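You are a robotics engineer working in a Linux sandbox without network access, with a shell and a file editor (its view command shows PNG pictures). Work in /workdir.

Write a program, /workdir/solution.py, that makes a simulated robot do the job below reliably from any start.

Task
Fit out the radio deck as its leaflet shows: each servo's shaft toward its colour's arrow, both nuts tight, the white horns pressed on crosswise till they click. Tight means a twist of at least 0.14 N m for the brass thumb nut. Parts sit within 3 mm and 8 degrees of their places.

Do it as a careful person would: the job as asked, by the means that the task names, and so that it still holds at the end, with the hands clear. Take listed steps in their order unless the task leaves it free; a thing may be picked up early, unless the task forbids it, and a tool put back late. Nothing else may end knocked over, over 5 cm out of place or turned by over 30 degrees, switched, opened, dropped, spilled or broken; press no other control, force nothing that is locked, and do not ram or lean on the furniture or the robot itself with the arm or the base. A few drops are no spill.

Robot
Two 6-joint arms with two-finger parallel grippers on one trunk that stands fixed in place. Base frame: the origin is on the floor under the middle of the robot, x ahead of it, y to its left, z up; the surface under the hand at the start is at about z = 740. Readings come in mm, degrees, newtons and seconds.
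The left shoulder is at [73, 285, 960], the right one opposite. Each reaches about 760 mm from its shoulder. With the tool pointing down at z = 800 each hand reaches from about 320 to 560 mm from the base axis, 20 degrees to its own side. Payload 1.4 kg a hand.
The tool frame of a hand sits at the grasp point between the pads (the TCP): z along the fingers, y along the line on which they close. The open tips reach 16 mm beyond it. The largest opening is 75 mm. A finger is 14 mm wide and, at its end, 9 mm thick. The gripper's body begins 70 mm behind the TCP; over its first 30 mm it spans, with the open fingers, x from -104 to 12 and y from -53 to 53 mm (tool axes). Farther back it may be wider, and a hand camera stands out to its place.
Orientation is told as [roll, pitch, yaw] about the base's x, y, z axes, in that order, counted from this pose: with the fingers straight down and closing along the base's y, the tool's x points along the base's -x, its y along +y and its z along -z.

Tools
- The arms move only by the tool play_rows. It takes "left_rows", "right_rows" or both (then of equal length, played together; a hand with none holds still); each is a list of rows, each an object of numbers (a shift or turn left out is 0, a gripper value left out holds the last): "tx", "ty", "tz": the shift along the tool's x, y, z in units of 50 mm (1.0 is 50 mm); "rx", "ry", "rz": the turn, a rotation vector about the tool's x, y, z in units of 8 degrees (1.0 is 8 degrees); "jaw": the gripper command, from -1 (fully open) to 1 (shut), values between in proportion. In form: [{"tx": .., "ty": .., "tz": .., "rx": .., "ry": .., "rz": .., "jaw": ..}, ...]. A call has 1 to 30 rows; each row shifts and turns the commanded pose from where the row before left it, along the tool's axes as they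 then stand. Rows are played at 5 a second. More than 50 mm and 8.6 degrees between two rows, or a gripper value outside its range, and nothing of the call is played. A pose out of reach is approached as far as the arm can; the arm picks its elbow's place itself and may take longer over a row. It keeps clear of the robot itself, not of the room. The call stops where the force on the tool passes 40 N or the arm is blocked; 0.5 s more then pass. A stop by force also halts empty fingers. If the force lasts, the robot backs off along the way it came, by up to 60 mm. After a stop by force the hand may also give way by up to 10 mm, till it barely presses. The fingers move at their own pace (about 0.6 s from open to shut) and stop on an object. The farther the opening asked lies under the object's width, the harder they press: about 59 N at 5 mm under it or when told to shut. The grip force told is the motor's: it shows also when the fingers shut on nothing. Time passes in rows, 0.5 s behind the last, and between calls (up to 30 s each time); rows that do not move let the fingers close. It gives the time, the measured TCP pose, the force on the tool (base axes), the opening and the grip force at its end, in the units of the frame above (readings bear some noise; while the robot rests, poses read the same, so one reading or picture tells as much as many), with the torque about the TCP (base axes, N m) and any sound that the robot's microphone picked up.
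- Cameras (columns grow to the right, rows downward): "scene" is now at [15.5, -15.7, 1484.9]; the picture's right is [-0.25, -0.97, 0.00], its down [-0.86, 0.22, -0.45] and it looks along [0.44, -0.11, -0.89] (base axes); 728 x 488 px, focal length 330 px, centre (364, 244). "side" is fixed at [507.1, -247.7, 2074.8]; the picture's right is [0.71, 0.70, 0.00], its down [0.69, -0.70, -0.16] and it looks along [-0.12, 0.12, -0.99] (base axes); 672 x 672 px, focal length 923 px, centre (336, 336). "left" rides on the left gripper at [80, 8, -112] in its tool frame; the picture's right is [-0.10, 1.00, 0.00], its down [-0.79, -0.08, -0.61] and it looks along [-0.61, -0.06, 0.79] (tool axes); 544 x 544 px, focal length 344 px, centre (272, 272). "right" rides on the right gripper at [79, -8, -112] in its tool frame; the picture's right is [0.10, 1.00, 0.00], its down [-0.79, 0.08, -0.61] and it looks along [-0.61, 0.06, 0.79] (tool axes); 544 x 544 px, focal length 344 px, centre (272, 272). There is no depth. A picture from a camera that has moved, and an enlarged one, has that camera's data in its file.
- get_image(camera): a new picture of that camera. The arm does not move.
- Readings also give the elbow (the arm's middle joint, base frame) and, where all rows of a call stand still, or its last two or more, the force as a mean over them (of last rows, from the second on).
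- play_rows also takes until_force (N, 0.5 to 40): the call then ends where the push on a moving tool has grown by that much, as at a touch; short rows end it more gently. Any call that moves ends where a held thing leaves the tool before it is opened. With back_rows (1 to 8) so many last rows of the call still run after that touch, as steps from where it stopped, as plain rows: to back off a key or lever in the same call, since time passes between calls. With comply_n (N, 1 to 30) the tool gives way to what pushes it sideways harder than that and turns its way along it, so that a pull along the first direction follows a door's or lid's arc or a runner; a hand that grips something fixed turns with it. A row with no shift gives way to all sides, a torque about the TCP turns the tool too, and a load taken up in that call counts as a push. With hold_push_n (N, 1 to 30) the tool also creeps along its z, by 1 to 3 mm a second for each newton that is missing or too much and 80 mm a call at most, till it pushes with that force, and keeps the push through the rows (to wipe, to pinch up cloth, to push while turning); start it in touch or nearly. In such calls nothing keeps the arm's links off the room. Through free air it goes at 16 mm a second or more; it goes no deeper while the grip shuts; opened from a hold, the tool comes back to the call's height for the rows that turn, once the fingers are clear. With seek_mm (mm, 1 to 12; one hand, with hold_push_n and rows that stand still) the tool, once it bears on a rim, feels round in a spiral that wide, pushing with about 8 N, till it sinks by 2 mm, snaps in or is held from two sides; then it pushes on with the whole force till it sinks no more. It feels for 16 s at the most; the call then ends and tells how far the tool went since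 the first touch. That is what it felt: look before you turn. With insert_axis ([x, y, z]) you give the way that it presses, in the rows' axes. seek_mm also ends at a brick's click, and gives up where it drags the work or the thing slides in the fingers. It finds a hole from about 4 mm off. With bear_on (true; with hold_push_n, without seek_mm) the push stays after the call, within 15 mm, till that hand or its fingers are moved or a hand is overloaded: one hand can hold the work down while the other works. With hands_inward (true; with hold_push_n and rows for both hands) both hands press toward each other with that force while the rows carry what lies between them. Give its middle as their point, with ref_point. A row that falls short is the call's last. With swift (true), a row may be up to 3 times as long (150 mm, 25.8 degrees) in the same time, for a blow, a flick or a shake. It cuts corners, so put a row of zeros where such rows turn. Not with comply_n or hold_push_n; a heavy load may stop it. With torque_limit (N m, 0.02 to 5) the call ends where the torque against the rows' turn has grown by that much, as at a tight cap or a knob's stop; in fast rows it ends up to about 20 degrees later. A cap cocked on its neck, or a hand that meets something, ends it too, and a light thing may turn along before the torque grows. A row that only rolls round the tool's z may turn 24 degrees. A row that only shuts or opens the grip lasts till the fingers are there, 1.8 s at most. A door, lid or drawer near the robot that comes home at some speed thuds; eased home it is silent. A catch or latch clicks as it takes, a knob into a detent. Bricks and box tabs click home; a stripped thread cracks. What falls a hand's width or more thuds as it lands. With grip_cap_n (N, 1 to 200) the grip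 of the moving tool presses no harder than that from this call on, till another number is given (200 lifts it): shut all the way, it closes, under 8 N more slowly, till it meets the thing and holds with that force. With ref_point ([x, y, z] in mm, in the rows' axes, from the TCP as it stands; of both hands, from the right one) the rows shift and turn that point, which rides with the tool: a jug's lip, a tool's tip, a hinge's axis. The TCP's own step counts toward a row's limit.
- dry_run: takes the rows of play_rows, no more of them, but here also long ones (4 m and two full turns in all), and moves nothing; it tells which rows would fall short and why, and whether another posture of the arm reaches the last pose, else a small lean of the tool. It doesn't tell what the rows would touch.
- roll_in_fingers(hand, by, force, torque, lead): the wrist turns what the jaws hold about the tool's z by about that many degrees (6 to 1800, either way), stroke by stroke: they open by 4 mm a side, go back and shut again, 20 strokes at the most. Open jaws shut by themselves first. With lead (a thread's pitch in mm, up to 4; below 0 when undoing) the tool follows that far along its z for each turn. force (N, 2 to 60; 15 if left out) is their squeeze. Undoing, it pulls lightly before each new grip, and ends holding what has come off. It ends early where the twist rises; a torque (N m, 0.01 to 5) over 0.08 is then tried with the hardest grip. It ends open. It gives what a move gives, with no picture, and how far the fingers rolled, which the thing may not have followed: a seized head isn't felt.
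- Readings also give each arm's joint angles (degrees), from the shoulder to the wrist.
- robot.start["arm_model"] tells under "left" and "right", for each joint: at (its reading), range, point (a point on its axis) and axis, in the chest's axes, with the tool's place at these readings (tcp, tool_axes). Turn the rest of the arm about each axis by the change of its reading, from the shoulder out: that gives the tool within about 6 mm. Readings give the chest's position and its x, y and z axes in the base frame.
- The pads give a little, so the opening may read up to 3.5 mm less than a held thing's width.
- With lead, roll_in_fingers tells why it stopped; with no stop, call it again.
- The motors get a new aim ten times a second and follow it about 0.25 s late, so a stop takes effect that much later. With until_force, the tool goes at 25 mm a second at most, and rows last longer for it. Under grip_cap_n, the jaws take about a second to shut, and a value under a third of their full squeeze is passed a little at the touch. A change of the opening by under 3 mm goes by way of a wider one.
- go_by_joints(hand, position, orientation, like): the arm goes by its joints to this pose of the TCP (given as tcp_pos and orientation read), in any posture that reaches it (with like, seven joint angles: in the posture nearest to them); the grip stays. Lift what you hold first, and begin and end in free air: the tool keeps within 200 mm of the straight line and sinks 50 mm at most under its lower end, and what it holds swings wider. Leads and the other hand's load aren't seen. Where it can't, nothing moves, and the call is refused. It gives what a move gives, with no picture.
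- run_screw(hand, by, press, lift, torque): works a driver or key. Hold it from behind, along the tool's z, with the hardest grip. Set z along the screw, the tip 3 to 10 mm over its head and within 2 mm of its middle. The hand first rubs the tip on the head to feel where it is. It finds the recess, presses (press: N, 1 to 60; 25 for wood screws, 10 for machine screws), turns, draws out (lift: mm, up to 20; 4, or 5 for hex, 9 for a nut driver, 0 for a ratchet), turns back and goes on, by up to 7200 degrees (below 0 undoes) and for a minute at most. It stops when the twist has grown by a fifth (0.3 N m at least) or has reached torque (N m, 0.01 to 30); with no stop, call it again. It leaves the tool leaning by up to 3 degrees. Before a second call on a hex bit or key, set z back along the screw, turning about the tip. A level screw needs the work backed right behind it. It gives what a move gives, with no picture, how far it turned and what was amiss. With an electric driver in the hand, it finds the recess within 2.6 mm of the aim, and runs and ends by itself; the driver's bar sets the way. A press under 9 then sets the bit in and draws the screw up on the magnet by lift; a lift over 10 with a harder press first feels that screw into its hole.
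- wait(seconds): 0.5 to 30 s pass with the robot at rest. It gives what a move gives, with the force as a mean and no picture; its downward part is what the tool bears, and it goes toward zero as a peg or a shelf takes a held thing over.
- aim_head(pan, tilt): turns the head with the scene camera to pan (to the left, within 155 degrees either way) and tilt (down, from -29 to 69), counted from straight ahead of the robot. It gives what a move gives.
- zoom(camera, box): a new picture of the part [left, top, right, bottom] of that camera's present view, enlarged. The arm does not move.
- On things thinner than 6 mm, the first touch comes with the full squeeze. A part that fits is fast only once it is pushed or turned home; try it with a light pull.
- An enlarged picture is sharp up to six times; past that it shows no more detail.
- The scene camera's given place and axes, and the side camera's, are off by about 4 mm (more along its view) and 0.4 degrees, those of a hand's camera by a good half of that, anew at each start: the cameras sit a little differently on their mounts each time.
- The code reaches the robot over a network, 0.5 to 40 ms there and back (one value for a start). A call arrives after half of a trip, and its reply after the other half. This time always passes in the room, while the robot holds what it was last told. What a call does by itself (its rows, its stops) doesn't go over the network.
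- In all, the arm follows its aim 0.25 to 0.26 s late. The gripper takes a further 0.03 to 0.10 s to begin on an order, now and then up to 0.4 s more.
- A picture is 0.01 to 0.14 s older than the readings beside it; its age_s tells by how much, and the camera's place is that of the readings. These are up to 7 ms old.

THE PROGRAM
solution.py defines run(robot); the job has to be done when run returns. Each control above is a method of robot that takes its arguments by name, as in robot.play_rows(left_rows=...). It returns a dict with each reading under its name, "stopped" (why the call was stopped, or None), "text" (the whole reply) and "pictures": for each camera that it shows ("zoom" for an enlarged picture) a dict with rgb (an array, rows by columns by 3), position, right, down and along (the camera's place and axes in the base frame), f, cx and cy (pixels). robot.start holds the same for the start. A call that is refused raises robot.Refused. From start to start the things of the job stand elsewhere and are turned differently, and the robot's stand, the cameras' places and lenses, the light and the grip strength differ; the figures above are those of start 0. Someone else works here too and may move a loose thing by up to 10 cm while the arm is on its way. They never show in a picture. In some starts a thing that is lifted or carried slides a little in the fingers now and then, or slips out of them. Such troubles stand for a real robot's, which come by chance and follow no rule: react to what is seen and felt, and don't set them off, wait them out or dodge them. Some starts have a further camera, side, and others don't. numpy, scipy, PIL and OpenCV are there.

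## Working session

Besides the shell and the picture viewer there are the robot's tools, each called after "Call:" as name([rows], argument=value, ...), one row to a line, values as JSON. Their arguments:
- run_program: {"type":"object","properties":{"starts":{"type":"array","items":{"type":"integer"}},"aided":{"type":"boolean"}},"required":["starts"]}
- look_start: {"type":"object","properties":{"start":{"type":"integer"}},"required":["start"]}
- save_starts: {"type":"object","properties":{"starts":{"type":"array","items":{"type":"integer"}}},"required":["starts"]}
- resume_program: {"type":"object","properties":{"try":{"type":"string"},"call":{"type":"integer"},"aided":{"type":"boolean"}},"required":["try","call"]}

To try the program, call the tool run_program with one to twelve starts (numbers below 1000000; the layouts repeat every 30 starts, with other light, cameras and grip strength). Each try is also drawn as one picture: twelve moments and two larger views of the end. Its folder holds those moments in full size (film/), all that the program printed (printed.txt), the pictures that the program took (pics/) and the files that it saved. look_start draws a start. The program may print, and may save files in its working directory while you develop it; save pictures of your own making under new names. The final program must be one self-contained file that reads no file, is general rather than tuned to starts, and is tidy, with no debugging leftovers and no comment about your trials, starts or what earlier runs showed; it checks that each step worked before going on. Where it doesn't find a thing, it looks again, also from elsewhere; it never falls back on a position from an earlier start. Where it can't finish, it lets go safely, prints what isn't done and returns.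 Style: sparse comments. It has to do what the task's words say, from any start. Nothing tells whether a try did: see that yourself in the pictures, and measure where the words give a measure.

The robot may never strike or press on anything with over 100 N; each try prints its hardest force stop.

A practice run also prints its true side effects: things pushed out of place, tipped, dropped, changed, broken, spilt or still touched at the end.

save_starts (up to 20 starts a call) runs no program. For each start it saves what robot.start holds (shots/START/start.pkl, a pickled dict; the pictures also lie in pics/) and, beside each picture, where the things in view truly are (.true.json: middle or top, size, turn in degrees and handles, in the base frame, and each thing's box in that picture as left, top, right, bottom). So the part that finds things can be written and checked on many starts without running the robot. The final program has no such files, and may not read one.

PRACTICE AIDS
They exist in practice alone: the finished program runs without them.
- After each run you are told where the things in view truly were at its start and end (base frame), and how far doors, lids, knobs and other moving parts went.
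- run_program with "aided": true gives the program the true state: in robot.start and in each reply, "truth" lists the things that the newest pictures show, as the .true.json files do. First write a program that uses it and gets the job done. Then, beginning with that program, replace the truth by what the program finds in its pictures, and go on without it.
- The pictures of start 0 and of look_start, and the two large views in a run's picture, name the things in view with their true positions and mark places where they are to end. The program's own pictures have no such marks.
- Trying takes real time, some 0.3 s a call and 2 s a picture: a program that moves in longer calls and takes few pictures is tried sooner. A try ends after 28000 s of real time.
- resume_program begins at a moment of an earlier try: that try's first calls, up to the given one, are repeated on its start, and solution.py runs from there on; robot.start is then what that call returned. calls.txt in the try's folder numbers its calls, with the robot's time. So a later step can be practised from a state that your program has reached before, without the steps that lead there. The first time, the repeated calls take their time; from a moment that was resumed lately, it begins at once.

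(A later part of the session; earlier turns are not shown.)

```bash
cd /workdir; ls; wc -l src/*.py
```

```text
dev
mont.py
old
pics
runs
shots
solution.py
src
start0
tmp
  128 src/a_geom.py
   69 src/b_models.py
  181 src/c_vision.py
   48 src/d_kin.py
  207 src/e_arm.py
   66 src/f_room.py
  165 src/g_parts.py
  259 src/h_bench.py
  346 src/i_find.py
  148 src/j_hands.py
  279 src/k_job.py
 1896 total
```

```bash
cd /workdir; cat src/f_room.py src/g_parts.py
```

```text
# ---------------------------------------------------------------- keeping clear

def wire(solid, spacing=5.0):
    return np.vstack([np.linspace(a, b, int(norm(b - a) / spacing) + 2) for a, b, _, _ in solid.edges])


FINGER = Solid([(x, y, z) for z, back, thick in ((16, -7, 4), (-54, -74, 27), (-87, -97, 27))
                for x in (back, 6.5) for y in (0, thick)])
HAND = [block(107, 84, -92, -54, -45.5), block(30, 30, -128, -96, 82)]
FINGER_WIRE, HAND_WIRE = wire(FINGER, 6), np.vstack([wire(solid, 25) for solid in HAND])
WRIST_WIRE = np.array([(x, y, z) for x in (30, 92) for y, z in disc(34, n=10)])


def arm_points(hand, q):
    """Points and radii that cover the arm behind its fingers."""
    elbow, wrist, tool = links(hand, q)
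    balls = np.vstack([apply(tool, [(-TOOL[0], 0, z) for z in (-110, -140, -170)]),
                       np.linspace(apply(wrist, (0, 0, WRIST)), elbow, 6)])
    points = np.vstack([apply(tool, HAND_WIRE), apply(wrist, WRIST_WIRE)])
    return np.vstack([balls, points]), np.r_[[31] * 3, [40] * 6, np.zeros(len(points))]


class Obstacles:
    def __init__(self, walls, things):
        """Both are lists of (solid, pose); only things are small enough to poke into the hand."""
        planes = [np.c_[n := solid.planes[:, :3] @ T[:3, :3].T, solid.planes[:, 3] - n @ T[:3, 3]]
                  for solid, T in walls + things]
        self.planes = np.vstack(planes)
        self.firsts = np.cumsum([0] + [len(p) for p in planes[:-1]])
        self.points = np.vstack([apply(T, wire(solid)) for solid, T in things] + [np.zeros((1, 3))])

    def gap(self, P):
        return np.maximum.reduceat(P @ self.planes[:, :3].T + self.planes[:, 3], self.firsts, axis=1).min(1)

    def near(self, T):
        return apply(inv(T), self.points[norm(self.points - T[:3, 3]) < 170])

    def finger_gap(self, T, opening):
        finger, near = FINGER_WIRE + (0, opening / 2, 0), self.near(T)
        near[:, 1] = np.abs(near[:, 1]) - opening / 2
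        return np.r_[self.gap(apply(T, np.vstack([finger, finger * (1, -1, 1)]))), FINGER.gap(near)].min()

    def arm_gap(self, hand, T):
        (P, radii), near = arm_points(hand, joints(hand, T)), self.near(T)
        return np.concatenate([self.gap(P) - radii, *(solid.gap(near) for solid in HAND)]).min()


STAND = [(block(334, 894, 768, 857), frame()),
         *[(prism(disc(64, *base[:2], 12), 850, 1010), frame()) for base in BASE.values()]]
BODY = Obstacles(STAND, [])

# The workplace, counted from the horn holder's foot.
SURFACE = block(4000, 4000, -100, 0)
WALLS = [block(4000, 500, -100, 2000, y=-345 - 250),
         Solid([(x, y, z) for x, z in ((40, 0), (230, 270), (600, 270), (600, 0)) for y in (-900, 900)]),
         block(500, 4000, -100, 2000, x=230 + 250)]
FITTINGS = [block(36, 170, 0, 12), *[block(4, 4, 12, 17.5, y=y) for y in (-60, 0, 60)],
            block(100, 100, 0, 12, -190, 340), block(64, 64, 0, 100, -190, 340), block(24, 190, 95, 112, -190, 350),
            block(38, 38, 100, 154, -190, 340), block(50, 210, 0, 40, -25, 330)]
WORK_AREA = np.array([[-345, -350], [33, 280]])

DECK_BULK = [block(224, 130, 0, 9), block(210, 120, 9, DECK_TOP),
             *[block(5, 5, DECK_TOP, STUD_TOP, BED_X, y) for y in (-STUD_Y, STUD_Y)],
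             *[block(55, 31, DECK_TOP, DECK_TOP + 6, BED_X, y) for y in (-BED_Y, BED_Y)]]


# ---------------------------------------------------------------- parts and how to hold them

LEANS = (-38, *range(-35, 55, 5))


class Grasp:
    """The hand's poses in the part's frame: entry before the fingers shut, tool once the part lies flat between them.

    The fingers reach down to tip and bear at the height pinch. Only a plain grasp is exact enough to fit a part with."""

    def __init__(self, base, width, tip, pinch, cost=0.0, lean=0, roll=0, along=0, skew=0):
        sin = lambda degrees: np.sin(np.radians(abs(degrees)))
        self.width, self.span, self.lean = width, width * (1 + 2.2 * sin(skew) + sin(roll) / 4), lean
        self.plain, self.grazing = not (roll or along or skew), tip < 1
        self.cost = cost + min((lean / 12) ** 2, abs(lean) / 6) + abs(roll) / 3 + abs(along) / 6 + abs(skew) / 15
        self.cost += 40 * (abs(roll) > 30 or abs(skew) > 30)  # such a pinch tends to drive the part away
        self.roll,self.along,self.skew=roll,along,skew
        R = turn(Y, -lean) @ DOWN
        tips = np.outer(np.arange(-15, 15, 0.25), X) + (0, 0, tip + 6.5 * sin(lean))
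        x, _, z = ((pinch * Z - tips) @ R).T
        on_pad = np.minimum.reduce([-z, 5.5 - x, 0.72 * (x + 6.5 - z), 4 + 0 * z])
        tips = tips[np.argmax(on_pad - 0.05 * abs(x))] + along * X
        self.tool = base @ frame(tips - 16 * R[:, 2], R)
        lift = max(0, (width / 2 + 6) * sin(roll) - (tip - 2)) * (roll != 0)
        self.entry = base @ flat(yaw=skew) @ frame(tips + lift * Z, turn(X, roll) @ R) @ flat(z=-16)
        self.sound = tip + lift + width / 2 * sin(roll) < pinch


def grasps(yaws, width, tip, pinch, cost=0.0, alongs=(0,), deep=None, skews=()):
    """All ways to take an upright part by one pair of sides; slanted ones take it lower down, at deep."""
    found = [Grasp(flat(yaw=yaw), width, deep if roll and deep else tip, pinch, cost, lean, roll, along)
             for yaw in yaws for lean in LEANS for roll in (0, -8, 8, -16, 16, -25, 25, -35, 35)
             for along in alongs if not roll or lean % 10 == 0]
    found += [Grasp(flat(yaw=yaw), width, tip, pinch, cost, lean, 0, along, skew)
              for yaw in yaws for lean in LEANS for skew in skews for along in (0, -5, 5)]
    return [grasp for grasp in found if grasp.sound]


class Kind:
    """patch: the colour by which it is first noticed, that patch's size, and how far it may lie from the middle.

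    rests: turns (axis, degrees) that lay it on another side. pinches: (axis, height, width) to take it by from there."""

    def __init__(self, name, shape, bulk, ways, period, patch, rests, pinches, count=1):
        self.name, self.shape, self.bulk, self.period = name, shape, bulk, period
        self.patch, self.pinches, self.count = patch, pinches, count
        self.rests = [np.eye(3)] + [turn(*rest) for rest in rests]
        self.ups = np.array([R[2] @ turn(Z, yaw) for R in self.rests for yaw in range(0, 360, period)])
        self.grasps = sorted(ways, key=lambda grasp: grasp.cost)
        self.corners = np.vstack([solid.points for solid in bulk])
        self.wire = np.vstack([wire(solid, 3) for solid in bulk])
        self.radius = norm(self.corners[:, :2]).max()

    def clumsiness(self, grasp):
        """How much harder it is to fit from this hold: a slanted camera places a part less well, a small one above all."""
        return (max(0, abs(grasp.lean) - 10) / (5 if self.radius < 20 else 14)) ** 2 + 5 * (grasp.width < 14)

    def foot(self, T):
        return apply(T, self.corners)[:, 2].min()

    def height(self, T):
        return np.ptp(apply(T, self.corners)[:, 2])

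    def laid(self, R, P):
        """Its pose when turned by R and resting over the point P."""
        T = frame(P - R @ self.shape[0].middle, R)
        return raised(T, P[2] - self.foot(T))

    def upside(self, R):
        """The direction, in the part's frame, that ends uppermost when it is let go turned by R."""
        return self.ups[np.argmax(self.ups @ R[2])]

    def settled(self, R):
        return Rotation.align_vectors([Z], [R @ self.upside(R)])[0].as_matrix() @ R

    def teeter(self, R):
        """How it stands when let go turned by R: 0 if flat on a side, 1 if balanced on an edge of that side."""
        up, corners = self.upside(R), self.corners - self.bulk[0].middle
        heights, aside = corners @ up, up * (up @ R[2]) - R[2]
        support = (corners[heights < heights.min() + 0.7] @ aside).max() / (norm(aside) + 1e-6)
        return np.arctan2(norm(aside), up @ R[2]) / np.arctan2(max(support, 1), -heights.min())

    def levelled(self, T):
        """Takes out a slight tilt from the nearest way to rest."""
        R = T[:3, :3]
        return frame(T[:3, 3], self.settled(R)) if R[2] @ self.upside(R) > 0.994 else T

    def lying_grasps(self, pose):
        ways, itself = [], Obstacles([], [(solid, pose) for solid in self.shape if not solid.mark])
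        for axis, z, width in self.pinches:
            y, middle = pose[:3, :3] @ axis, apply(pose, (0, 0, z))
            y[2] *= abs(y[2]) > 0.35
            x, height = np.cross(y, Z), middle[2] - self.foot(pose)
            if abs(y[2]) < 0.6 and height > 3:
                R = np.array([x, y, np.cross(x, y)])
                base = inv(pose) @ frame(middle, R.T / norm(R)) @ flat(z=-height)
                ways += [Grasp(base @ flat(yaw=yaw), width, max(0, height - depth), height, cost, lean)
                         for yaw in (0, 180) for lean in LEANS for cost, depth in ((0, 7), (3, 2.7))]
        room = lambda grasp, sink: itself.finger_gap(raised(pose @ grasp.entry, -sink), grasp.width + 6)
        ways = sorted((grasp for grasp in ways if room(grasp, 0) > -0.5), key=lambda grasp: grasp.cost)
        for grasp in ways:
            grasp.grazing |= room(grasp, 1.5) < 0
        return ways


LENGTHWAYS, CROSSWAYS = (0, 180), (90, -90)
SERVO_GRASPS = grasps(CROSSWAYS, 20, 27, 33, alongs=(0, -10, 10), deep=20) + grasps(LENGTHWAYS, 40, 28.5, 33, 1.5)
SERVOS = {colour: Kind(colour + " servo", servo_shape(colour),
                       [block(20, 40, 0, 36.5), block(18, 54, 24, 27.5), block(12, 12, 36, 46, y=10)],
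                       SERVO_GRASPS, 360, (colour, 40, 22),
                       [(Y, 90), (Y, -90), (X, 74), (X, -74)], [(X, 20, 20), (Y, 25.8, 54)]) for colour in SLOTS}
BOX_GRASPS = grasps(LENGTHWAYS, 24, 11, 20, alongs=(0, -14, 14)) + grasps(CROSSWAYS, 48, 11, 20, 0.5)
RECEIVER, BATTERY = (Kind(name, box_shape(colour), [block(48, 24, 0, 24)], BOX_GRASPS, 180, patch,
                          [(X, 90), (Y, 90), (X, 180)], [(X, 12, 48), (Y, 12, 24), (Z, 12, 24)])
                     for name, colour, patch in (("receiver", "grey", ("white", 28, 16)), ("battery", "blue", ("blue", 44, 24))))
STRAP = Kind("strap", strap_shape(), [block(16, 116, 0, 6), block(16, 28, 6, 14)],
             grasps(CROSSWAYS, 16, 2.5, 10, alongs=(0, -9, 9)) + grasps(LENGTHWAYS, 28, 7.5, 12, 2), 180, ("black", 45, 50),
             [(Y, 90)], [(X, 7, 16), (Y, 14, 28), (Z, 7, 14)])
NUT = Kind("nut", nut_shape(), [prism(disc(11, n=8), 0, 10)], grasps(range(0, 360, 15), 21.4, 2, 7, alongs=(0, -4, 4)),
           15, ("yellow", 22, 10), [(X, 90), (X, 180)], [(turn(Z, yaw) @ X, 5, 21.4) for yaw in range(0, 180, 20)], 2)
HORN = Kind("horn", horn_shape(), [prism(mirrored([(1, 6.1), (18, 3.2)]), 0, 9.5)],
            grasps(CROSSWAYS, 36, 2, 7.7) + grasps(LENGTHWAYS, 12.2, 2, 7, 2.5, skews=(-54, -36, -18, 18, 36, 54))
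            + grasps(LENGTHWAYS, 10.5, 2, 7, 25, alongs=(-8, 8)),
            180, ("white", 18, 12), [(X, 90), (X, 180)], [(X, 7.7, 36), (Y, 6, 12.2), (X, 2.9, 11.4)], 3)
KINDS = [*SERVOS.values(), BATTERY, RECEIVER, STRAP, NUT, HORN]


class Part:
    def __init__(self, kind, pose):
        self.kind, self.pose, self.fitted = kind, pose, False

    @property
    def upright(self):
        return tilt_of(self.pose) < 7

    @property
    def middle(self):
        return apply(self.pose, self.kind.shape[0].middle)

    @property
    def grasps(self):
        return self.kind.grasps if self.upright else self.kind.lying_grasps(self.pose)


class Place:
    """pose: in the deck's frame. A part meets the rim that high above it, and is surely in that deep under the rim."""

    def __init__(self, name, kind, pose, rim, deep):
        self.name, self.kind, self.pose, self.rim, self.deep = name, kind, pose, rim, deep
        self.part, self.done, self.height = None, False, rim - 3


def places():
    """In the leaflet's order."""
    return [*(Place(f"{colour} servo", SERVOS[colour], flat(x, 0, DECK_TOP - 25.3, 90 - 90 * side), 25.3, 3.5)
              for colour, (x, side) in SLOTS.items()),
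            Place("receiver", RECEIVER, flat(BED_X, BED_Y, DECK_TOP), 6, 3.5),
            Place("battery", BATTERY, flat(BED_X, -BED_Y, DECK_TOP), 6, 3.5),
            Place("strap", STRAP, flat(BED_X, 0, DECK_TOP + 24), 14, 3.5),
            *(Place(f"nut by the {name}", NUT, flat(BED_X, side * STUD_Y, DECK_TOP + 30), 8, 2.4)
              for name, side in (("receiver", 1), ("battery", -1))),
            *(Place(f"horn on the {colour} servo", HORN, flat(x, 10 * side, DECK_TOP + 13.8), 7, 2.5)
              for colour, (x, side) in SLOTS.items())]
```

```bash
cd /workdir; cat src/h_bench.py
```

```text
# ---------------------------------------------------------------- planning and moving about

CRUISE = TABLE + 150
HANDICAP = {"right": 0, "left": 3}
PARKED = {"right": np.array([5.0, -35, 75, 75, 0, 0]), "left": np.array([25.0, -35, 75, 75, 0, 0])}
RELEASES = [(abs(roll) / 6 + abs(lean) / 12, turn(X, roll) @ turn(Y, -lean) @ DOWN)
            for lean in range(-45, 65, 5) for roll in (0, -20, 20, -48, 48) if not roll or abs(lean) in (0, 20)]


def joint_path(hand, A, B):
    a, b = joints(hand, A), joints(hand, B)
    n = int(np.ceil(max(np.abs(b - a).max() / 7, 1)))
    while True:
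        path = [forward(hand, q) for q in np.linspace(a, b, n + 1)]
        steps = np.array([offset(inv(P) @ Q) for P, Q in zip(path, path[1:])])
        if norm(steps[:, :3]).max() < 30 and norm(steps[:, 3:]).max() < 7.5:
            return path[1:]
        n += 1 + n // 5


def paced(path, mm, degrees):
    """The same path, without its first pose, in even steps no longer than these."""
    fine = [path[0]] + [T for A, B in zip(path, path[1:] or path) for T in between(A, B, mm / 4, degrees / 4)]
    steps = np.array([offset(inv(A) @ B) for A, B in zip(fine, fine[1:])])
    gone = np.cumsum(np.maximum(norm(steps[:, :3]) / mm, norm(steps[:, 3:]) / degrees))
    return [fine[k + 1] for k in np.searchsorted(gone, np.arange(1, gone[-1]))] + [path[-1]]


def above(T, z):
    return raised(T, max(0.0, z - T[2, 3]))


def fall(kind, grasp, R):
    """How far a part must be dropped for a hand that is slanted by R to stay off the table."""
    T = kind.laid(R @ grasp.tool[:3, :3].T, np.zeros(3)) @ grasp.tool
    finger = FINGER_WIRE + (0, grasp.width / 2 + 5, 0)
    return max(0, 9 - apply(T, HAND_WIRE)[:, 2].min(), 1 - apply(T, [finger, finger * (1, -1, 1)])[..., 2].min())


def tumbles(kind, grasp):
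    """(cost, R): the slants of the hand in which a part so held can be let go, to rest as near upright as may be."""
    for extra, R in RELEASES:
        turned = R @ grasp.tool[:3, :3].T
        if (teeter := kind.teeter(turned)) < 0.55 and (drop := fall(kind, grasp, R)) < 20:
            yield extra + 35 * teeter ** 2 + drop / 3 + 30 * (1 - kind.upside(turned)[2]), R


def fingertips(P, R):
    """The pose in which the shut fingers, turned by R, touch the point P from above."""
    corners = np.c_[rect(11, 5, -0.6), [16] * 4] @ R.T
    return frame(P - corners[corners[:, 2] < corners[:, 2].min() + 0.5].mean(0), R)


def cheapest(plans):
    return min(plans, key=lambda plan: plan[0])


class Bench:
    """What is known of the workplace, and safe ways through it."""

    def __init__(self, robot):
        self.robot = robot
        self.arms = [Arm(robot, "right"), Arm(robot, "left")]
        self.room = self.deck = self.lost = None
        self.parts, self.failed, self.deck_lost = [], [], False

    def loose(self):
        return [part for part in self.parts if not part.fitted and all(part is not arm.part for arm in self.arms)]

    def things(self, *without):
        things = [] if self.deck is None else [*((solid, self.room) for solid in FITTINGS),
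                                               *((solid, self.deck) for solid in DECK_BULK)]
        carried = [arm.part for arm in self.arms]
        return things + [(solid, part.pose) for part in self.parts if part not in (*without, *carried)
                         for solid in part.kind.bulk]

    def obstacles(self, *without):
        walls = [] if self.deck is None else [(solid, self.room) for solid in WALLS]
        return Obstacles(STAND + [(SURFACE, flat(z=TABLE))] + walls, self.things(*without))

    @staticmethod
    def gaps(arm, T, opening, obstacles):
        """The room around the fingers and around the rest; the robot shuns its own body by the motors' readings."""
        checks = [(obstacles, T)] + ([(BODY, arm.command(T))] if T[0, 3] < 310 else [])
        fingers = min(things.finger_gap(P, opening) for things, P in checks)
        return fingers, min(things.arm_gap(arm.hand, P) for things, P in checks) if fingers > -3 else fingers

    def strain(self, arm, T, opening, obstacles, slack=0.0):
        """How awkward it is to bring the hand down to T."""
        room = leeway(joints(arm.hand, T)) + slack
        if room < 2 or leeway(joints(arm.hand, above(T, CRUISE))) + slack < 0:
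            return np.inf
        fingers, rest = np.add(self.gaps(arm, raised(T, 2), opening, obstacles), (slack / 3, slack))
        if fingers < 1.2 or rest < -1:
            return np.inf
        return max(0, 10 - room) / 3 + max(0, 3.5 - fingers) * 2 + max(0, 15 - rest) ** 2 / 10

    def route(self, arm, T, opening):
        """Up, across and down. A load stays low, so that it has not far to fall."""
        start, obstacles, hand = arm.pose, self.obstacles(), arm.hand
        level, load = CRUISE, np.zeros((1, 3))
        if arm.part is not None:
            load = apply(arm.held, arm.part.kind.wire)
            hang = max(P[2, 3] - apply(P, load)[:, 2].min() for P in (start, T))
            level = TABLE + hang + 12 + max([10] + [part.kind.height(part.pose) for part in self.loose()])

        def gap(P):
            return min(14, *self.gaps(arm, P, opening, obstacles), obstacles.gap(apply(P, load)).min())

        def clear_height(P):
            best = gap(P), P[2, 3]
            for Q in (raised(P, lift) for lift in range(12, 130, 12)):
                if best[0] < 14 and leeway(joints(hand, Q)) > -3 and (room := gap(Q)) > min(best[0] + 2, 13.9):
                    best = room, Q[2, 3]
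            return best[1]

        inward = np.array([380.0, 0.35 * BASE[hand][1], 0.0])
        best = -np.inf, None
        for pulls in (*itertools.product((0, 0.25), repeat=2), *itertools.product((0.1, 0.6), repeat=2)):
            A, B = above(start, level), above(T, level)
            A2, B2 = (shifted(P, (inward - P[:3, 3]) * (pull, pull, 0)) for P, pull in zip((A, B), pulls))
            if min(leeway(joints(hand, P)) for P in (A2, B2)) < -3:
                continue
            path = [above(P, level) for P in [A] + between(A, A2, 25) + joint_path(hand, A2, B2) + between(B2, B, 25)]
            path = [above(P, z) for P, z in zip(path, maximum_filter1d([clear_height(P) for P in path], 3))]
            path = [forward(hand, np.clip(joints(hand, P), LOWEST, HIGHEST)) for P in path]
            gaps = [gap(P) for P in path]
            worth = min(gaps) - min(12, gaps[0], gaps[-1]) - 1e-3 * len(path)
            if worth > best[0]:
                best = worth, path
            if worth > -1:
                break
        if best[1] is None:
            raise Trouble("no way for the arm")
        path = paced([start, *best[1], T], *((35, 7) if arm.part is None else (16, 5)))
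        return path[:-2] + paced([start, *path][-3:], 12, 4)

    def travel(self, arm, T, opening=None):
        for other in self.arms:
            if other is not arm:
                self.park(other)
        arm.parked = False
        arm.sync()
        arm.follow(self.route(arm, T, max(arm.width, opening or 0)), opening)

    def park(self, arm):
        if not arm.parked:
            arm.follow(self.route(arm, forward(arm.hand, PARKED[arm.hand]), arm.width))
            arm.parked = True

    def riders(self, part):
        """The smaller parts that lie on this one."""
        return [other for other in self.loose() if other.kind.radius < part.kind.radius
                and other.middle[2] > part.middle[2] - 3 and norm(other.middle - part.middle) < part.kind.radius + 25
                and min(solid.gap(apply(inv(part.pose), np.r_[other.middle[:2], part.middle[2]])) for solid in part.kind.bulk) < 5]

    def doubt(self, T):
        """Poses of the hand that have failed are shunned."""
        return sum(5 / (1 + norm(offset(inv(T) @ other)) / 15) for other in self.failed)

    def ways_to_take(self, arm, part, grasps, limit):
        obstacles = self.obstacles(part, *self.riders(part))
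        for grasp in grasps:
            if grasp.cost + HANDICAP[arm.hand] > limit():
                return
            T = part.pose @ grasp.entry
            cost, opening = min((self.strain(arm, T, grasp.span + play, obstacles) + extra, grasp.span + play)
                                for play, extra in ((14, 0), (7, 1)))
            if cost < np.inf:
                view = np.linspace(part.middle, (T @ arm.mount)[:3, 3] + 20 * Z, 20)[2:]
                cost += self.doubt(T) + 10 * (obstacles.gap(view).min() < 0)
                yield cost + grasp.cost + HANDICAP[arm.hand], grasp, opening

    def plan_direct(self, part, goals):
        """The cheapest (cost, arm, grasp, opening, goal) that takes the part straight to a goal."""
        best, obstacles, known = [np.inf], self.obstacles(part), {}
        grasps = [grasp for grasp in part.kind.grasps if grasp.plain and part.upright]
        for arm in self.arms:
            for cost, grasp, opening in self.ways_to_take(arm, part, grasps, lambda: best[0]):
                for goal in goals:
                    T = goal @ grasp.tool
                    key = arm.hand, *T[:3].round(1).ravel(), grasp.width
                    if key not in known:
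                        twist = abs(joints(arm.hand, T)[5]) / 120
                        known[key] = self.strain(arm, T, grasp.width + 5, obstacles) + twist
                    best = cheapest([best, [cost + known[key] + part.kind.clumsiness(grasp), arm, grasp, opening, goal]])
        return best

    def plan_take(self, part):
        best, grasps = [np.inf], part.grasps
        for arm in self.arms:
            for cost, grasp, opening in self.ways_to_take(arm, part, grasps, lambda: best[0]):
                if cost < best[0]:
                    best = [cost, arm, grasp, opening]
        return best

    def free_spots(self, part):
        """Places on the table with room around them, the roomy and handy ones first."""
        (x0, y0), (x1, y1) = WORK_AREA + np.outer((1, -1), (1, 1)) * (part.kind.radius + 20)
        grid = apply(self.room, [(x, y, 0) for x in np.arange(x0, x1, 15) for y in np.arange(y0, y1, 15)])
        points = self.obstacles(part).points
        room = np.array([norm(points[:, :2] - p[:2]).min() for p in grid]) - part.kind.radius
        on_deck = DECK_BULK[0].gap(apply(inv(self.deck), grid + (0, 0, 3))) < 0
        worth = np.minimum(room, 45) - norm(grid[:, :2] - (420, -150)) / 15
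        return [grid[i] for i in np.argsort(-worth) if room[i] > 10 and not on_deck[i]]

    def ways_on(self, part, R, goals):
        """The best few (cost, arm, grasp) for a part that rests turned by R: straight to a goal, or else to turn it over."""
        kind, obstacles = part.kind, self.obstacles(part)
        if R[2, 2] > 0.99:
            ways = [(min(self.strain(arm, goal @ grasp.tool, grasp.width + 5, obstacles) for goal in goals[::1 + len(goals) // 9])
                     + kind.clumsiness(grasp), arm, grasp)
                    for arm in self.arms for grasp in kind.grasps if grasp.plain and grasp.lean % 10 == 0]
        else:
            ways = [(cheapest([(99,), *tumbles(kind, grasp)])[0], arm, grasp)
                    for grasp in kind.lying_grasps(frame(R=R)) for arm in self.arms]
        ways = [(min(99, cost + grasp.cost + HANDICAP[arm.hand]), arm, grasp) for cost, arm, grasp in ways]
        return sorted(ways, key=lambda way: way[0])[:8] or [(99, None, None)]

    def plan_rest(self, arm, part, grasp, R, spots, onward):
        """The cheapest (cost, pose) to put a part down, turned by R and about the upright, where it is easily taken again."""
        kind, obstacles, best = part.kind, self.obstacles(part), (np.inf, None)
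        rise, settled = fall(kind, grasp, R @ grasp.tool[:3, :3]) * Z * (R[2, 2] < 1), kind.settled(R)
        for (rank, spot), yaw in itertools.product(enumerate(spots[:12] + spots[12:400:8]), range(0, 360, 30)):
            if rank / 5 + onward[0][0] > best[0]:
                break
            P = kind.laid(turn(Z, yaw) @ R, spot + rise)
            cost = rank / 5 + self.strain(arm, P @ grasp.tool, grasp.width + 10, obstacles)
            if cost + onward[0][0] < best[0]:
                Q = kind.laid(turn(Z, yaw) @ settled, spot)
                cost += min([110] + [extra + self.strain(other, Q @ again.tool, again.width + 14, obstacles)
                                    + max(0, 25 - leeway(joints(other.hand, Q @ again.tool))) / 20
                                    + self.doubt(Q @ again.tool)
                                    for extra, other, again in onward if again])
                best = cheapest([best, (cost, P)])
        return best

    def plan_relay(self, part, goals):
        """The cheapest (cost, way to take, pose) to bring a part to where it is handy, and a lying one nearer to upright."""
        if part.upright:
            cost, *way = self.plan_take(part)
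            options = [(cost, way, np.eye(3))] if way else []
        else:
            grasps = part.grasps
            options = [(cost + extra, (arm, grasp, opening), R @ grasp.tool[:3, :3].T) for arm in self.arms
                       for cost, grasp, opening in self.ways_to_take(arm, part, grasps, lambda: np.inf)
                       for extra, R in tumbles(part.kind, grasp)]
        spots, best, onward, weighed = self.free_spots(part), (np.inf, None, None), {}, set()
        for cost, way, R in sorted(options, key=lambda option: option[0])[:100]:
            up, slant = tuple(part.kind.upside(R).round(2)), (way[0].hand, *(R @ way[1].tool[:3, :3])[2].round(2))
            if up not in onward:
                onward[up] = self.ways_on(part, part.kind.settled(R), goals)
            if (up, slant) not in weighed and cost + onward[up][0][0] + 2 < best[0]:
                weighed.add((up, slant))
                more, pose = self.plan_rest(way[0], part, way[1], R, spots, onward[up])
                best = cheapest([best, (cost + more, way, pose)])
        return best
```

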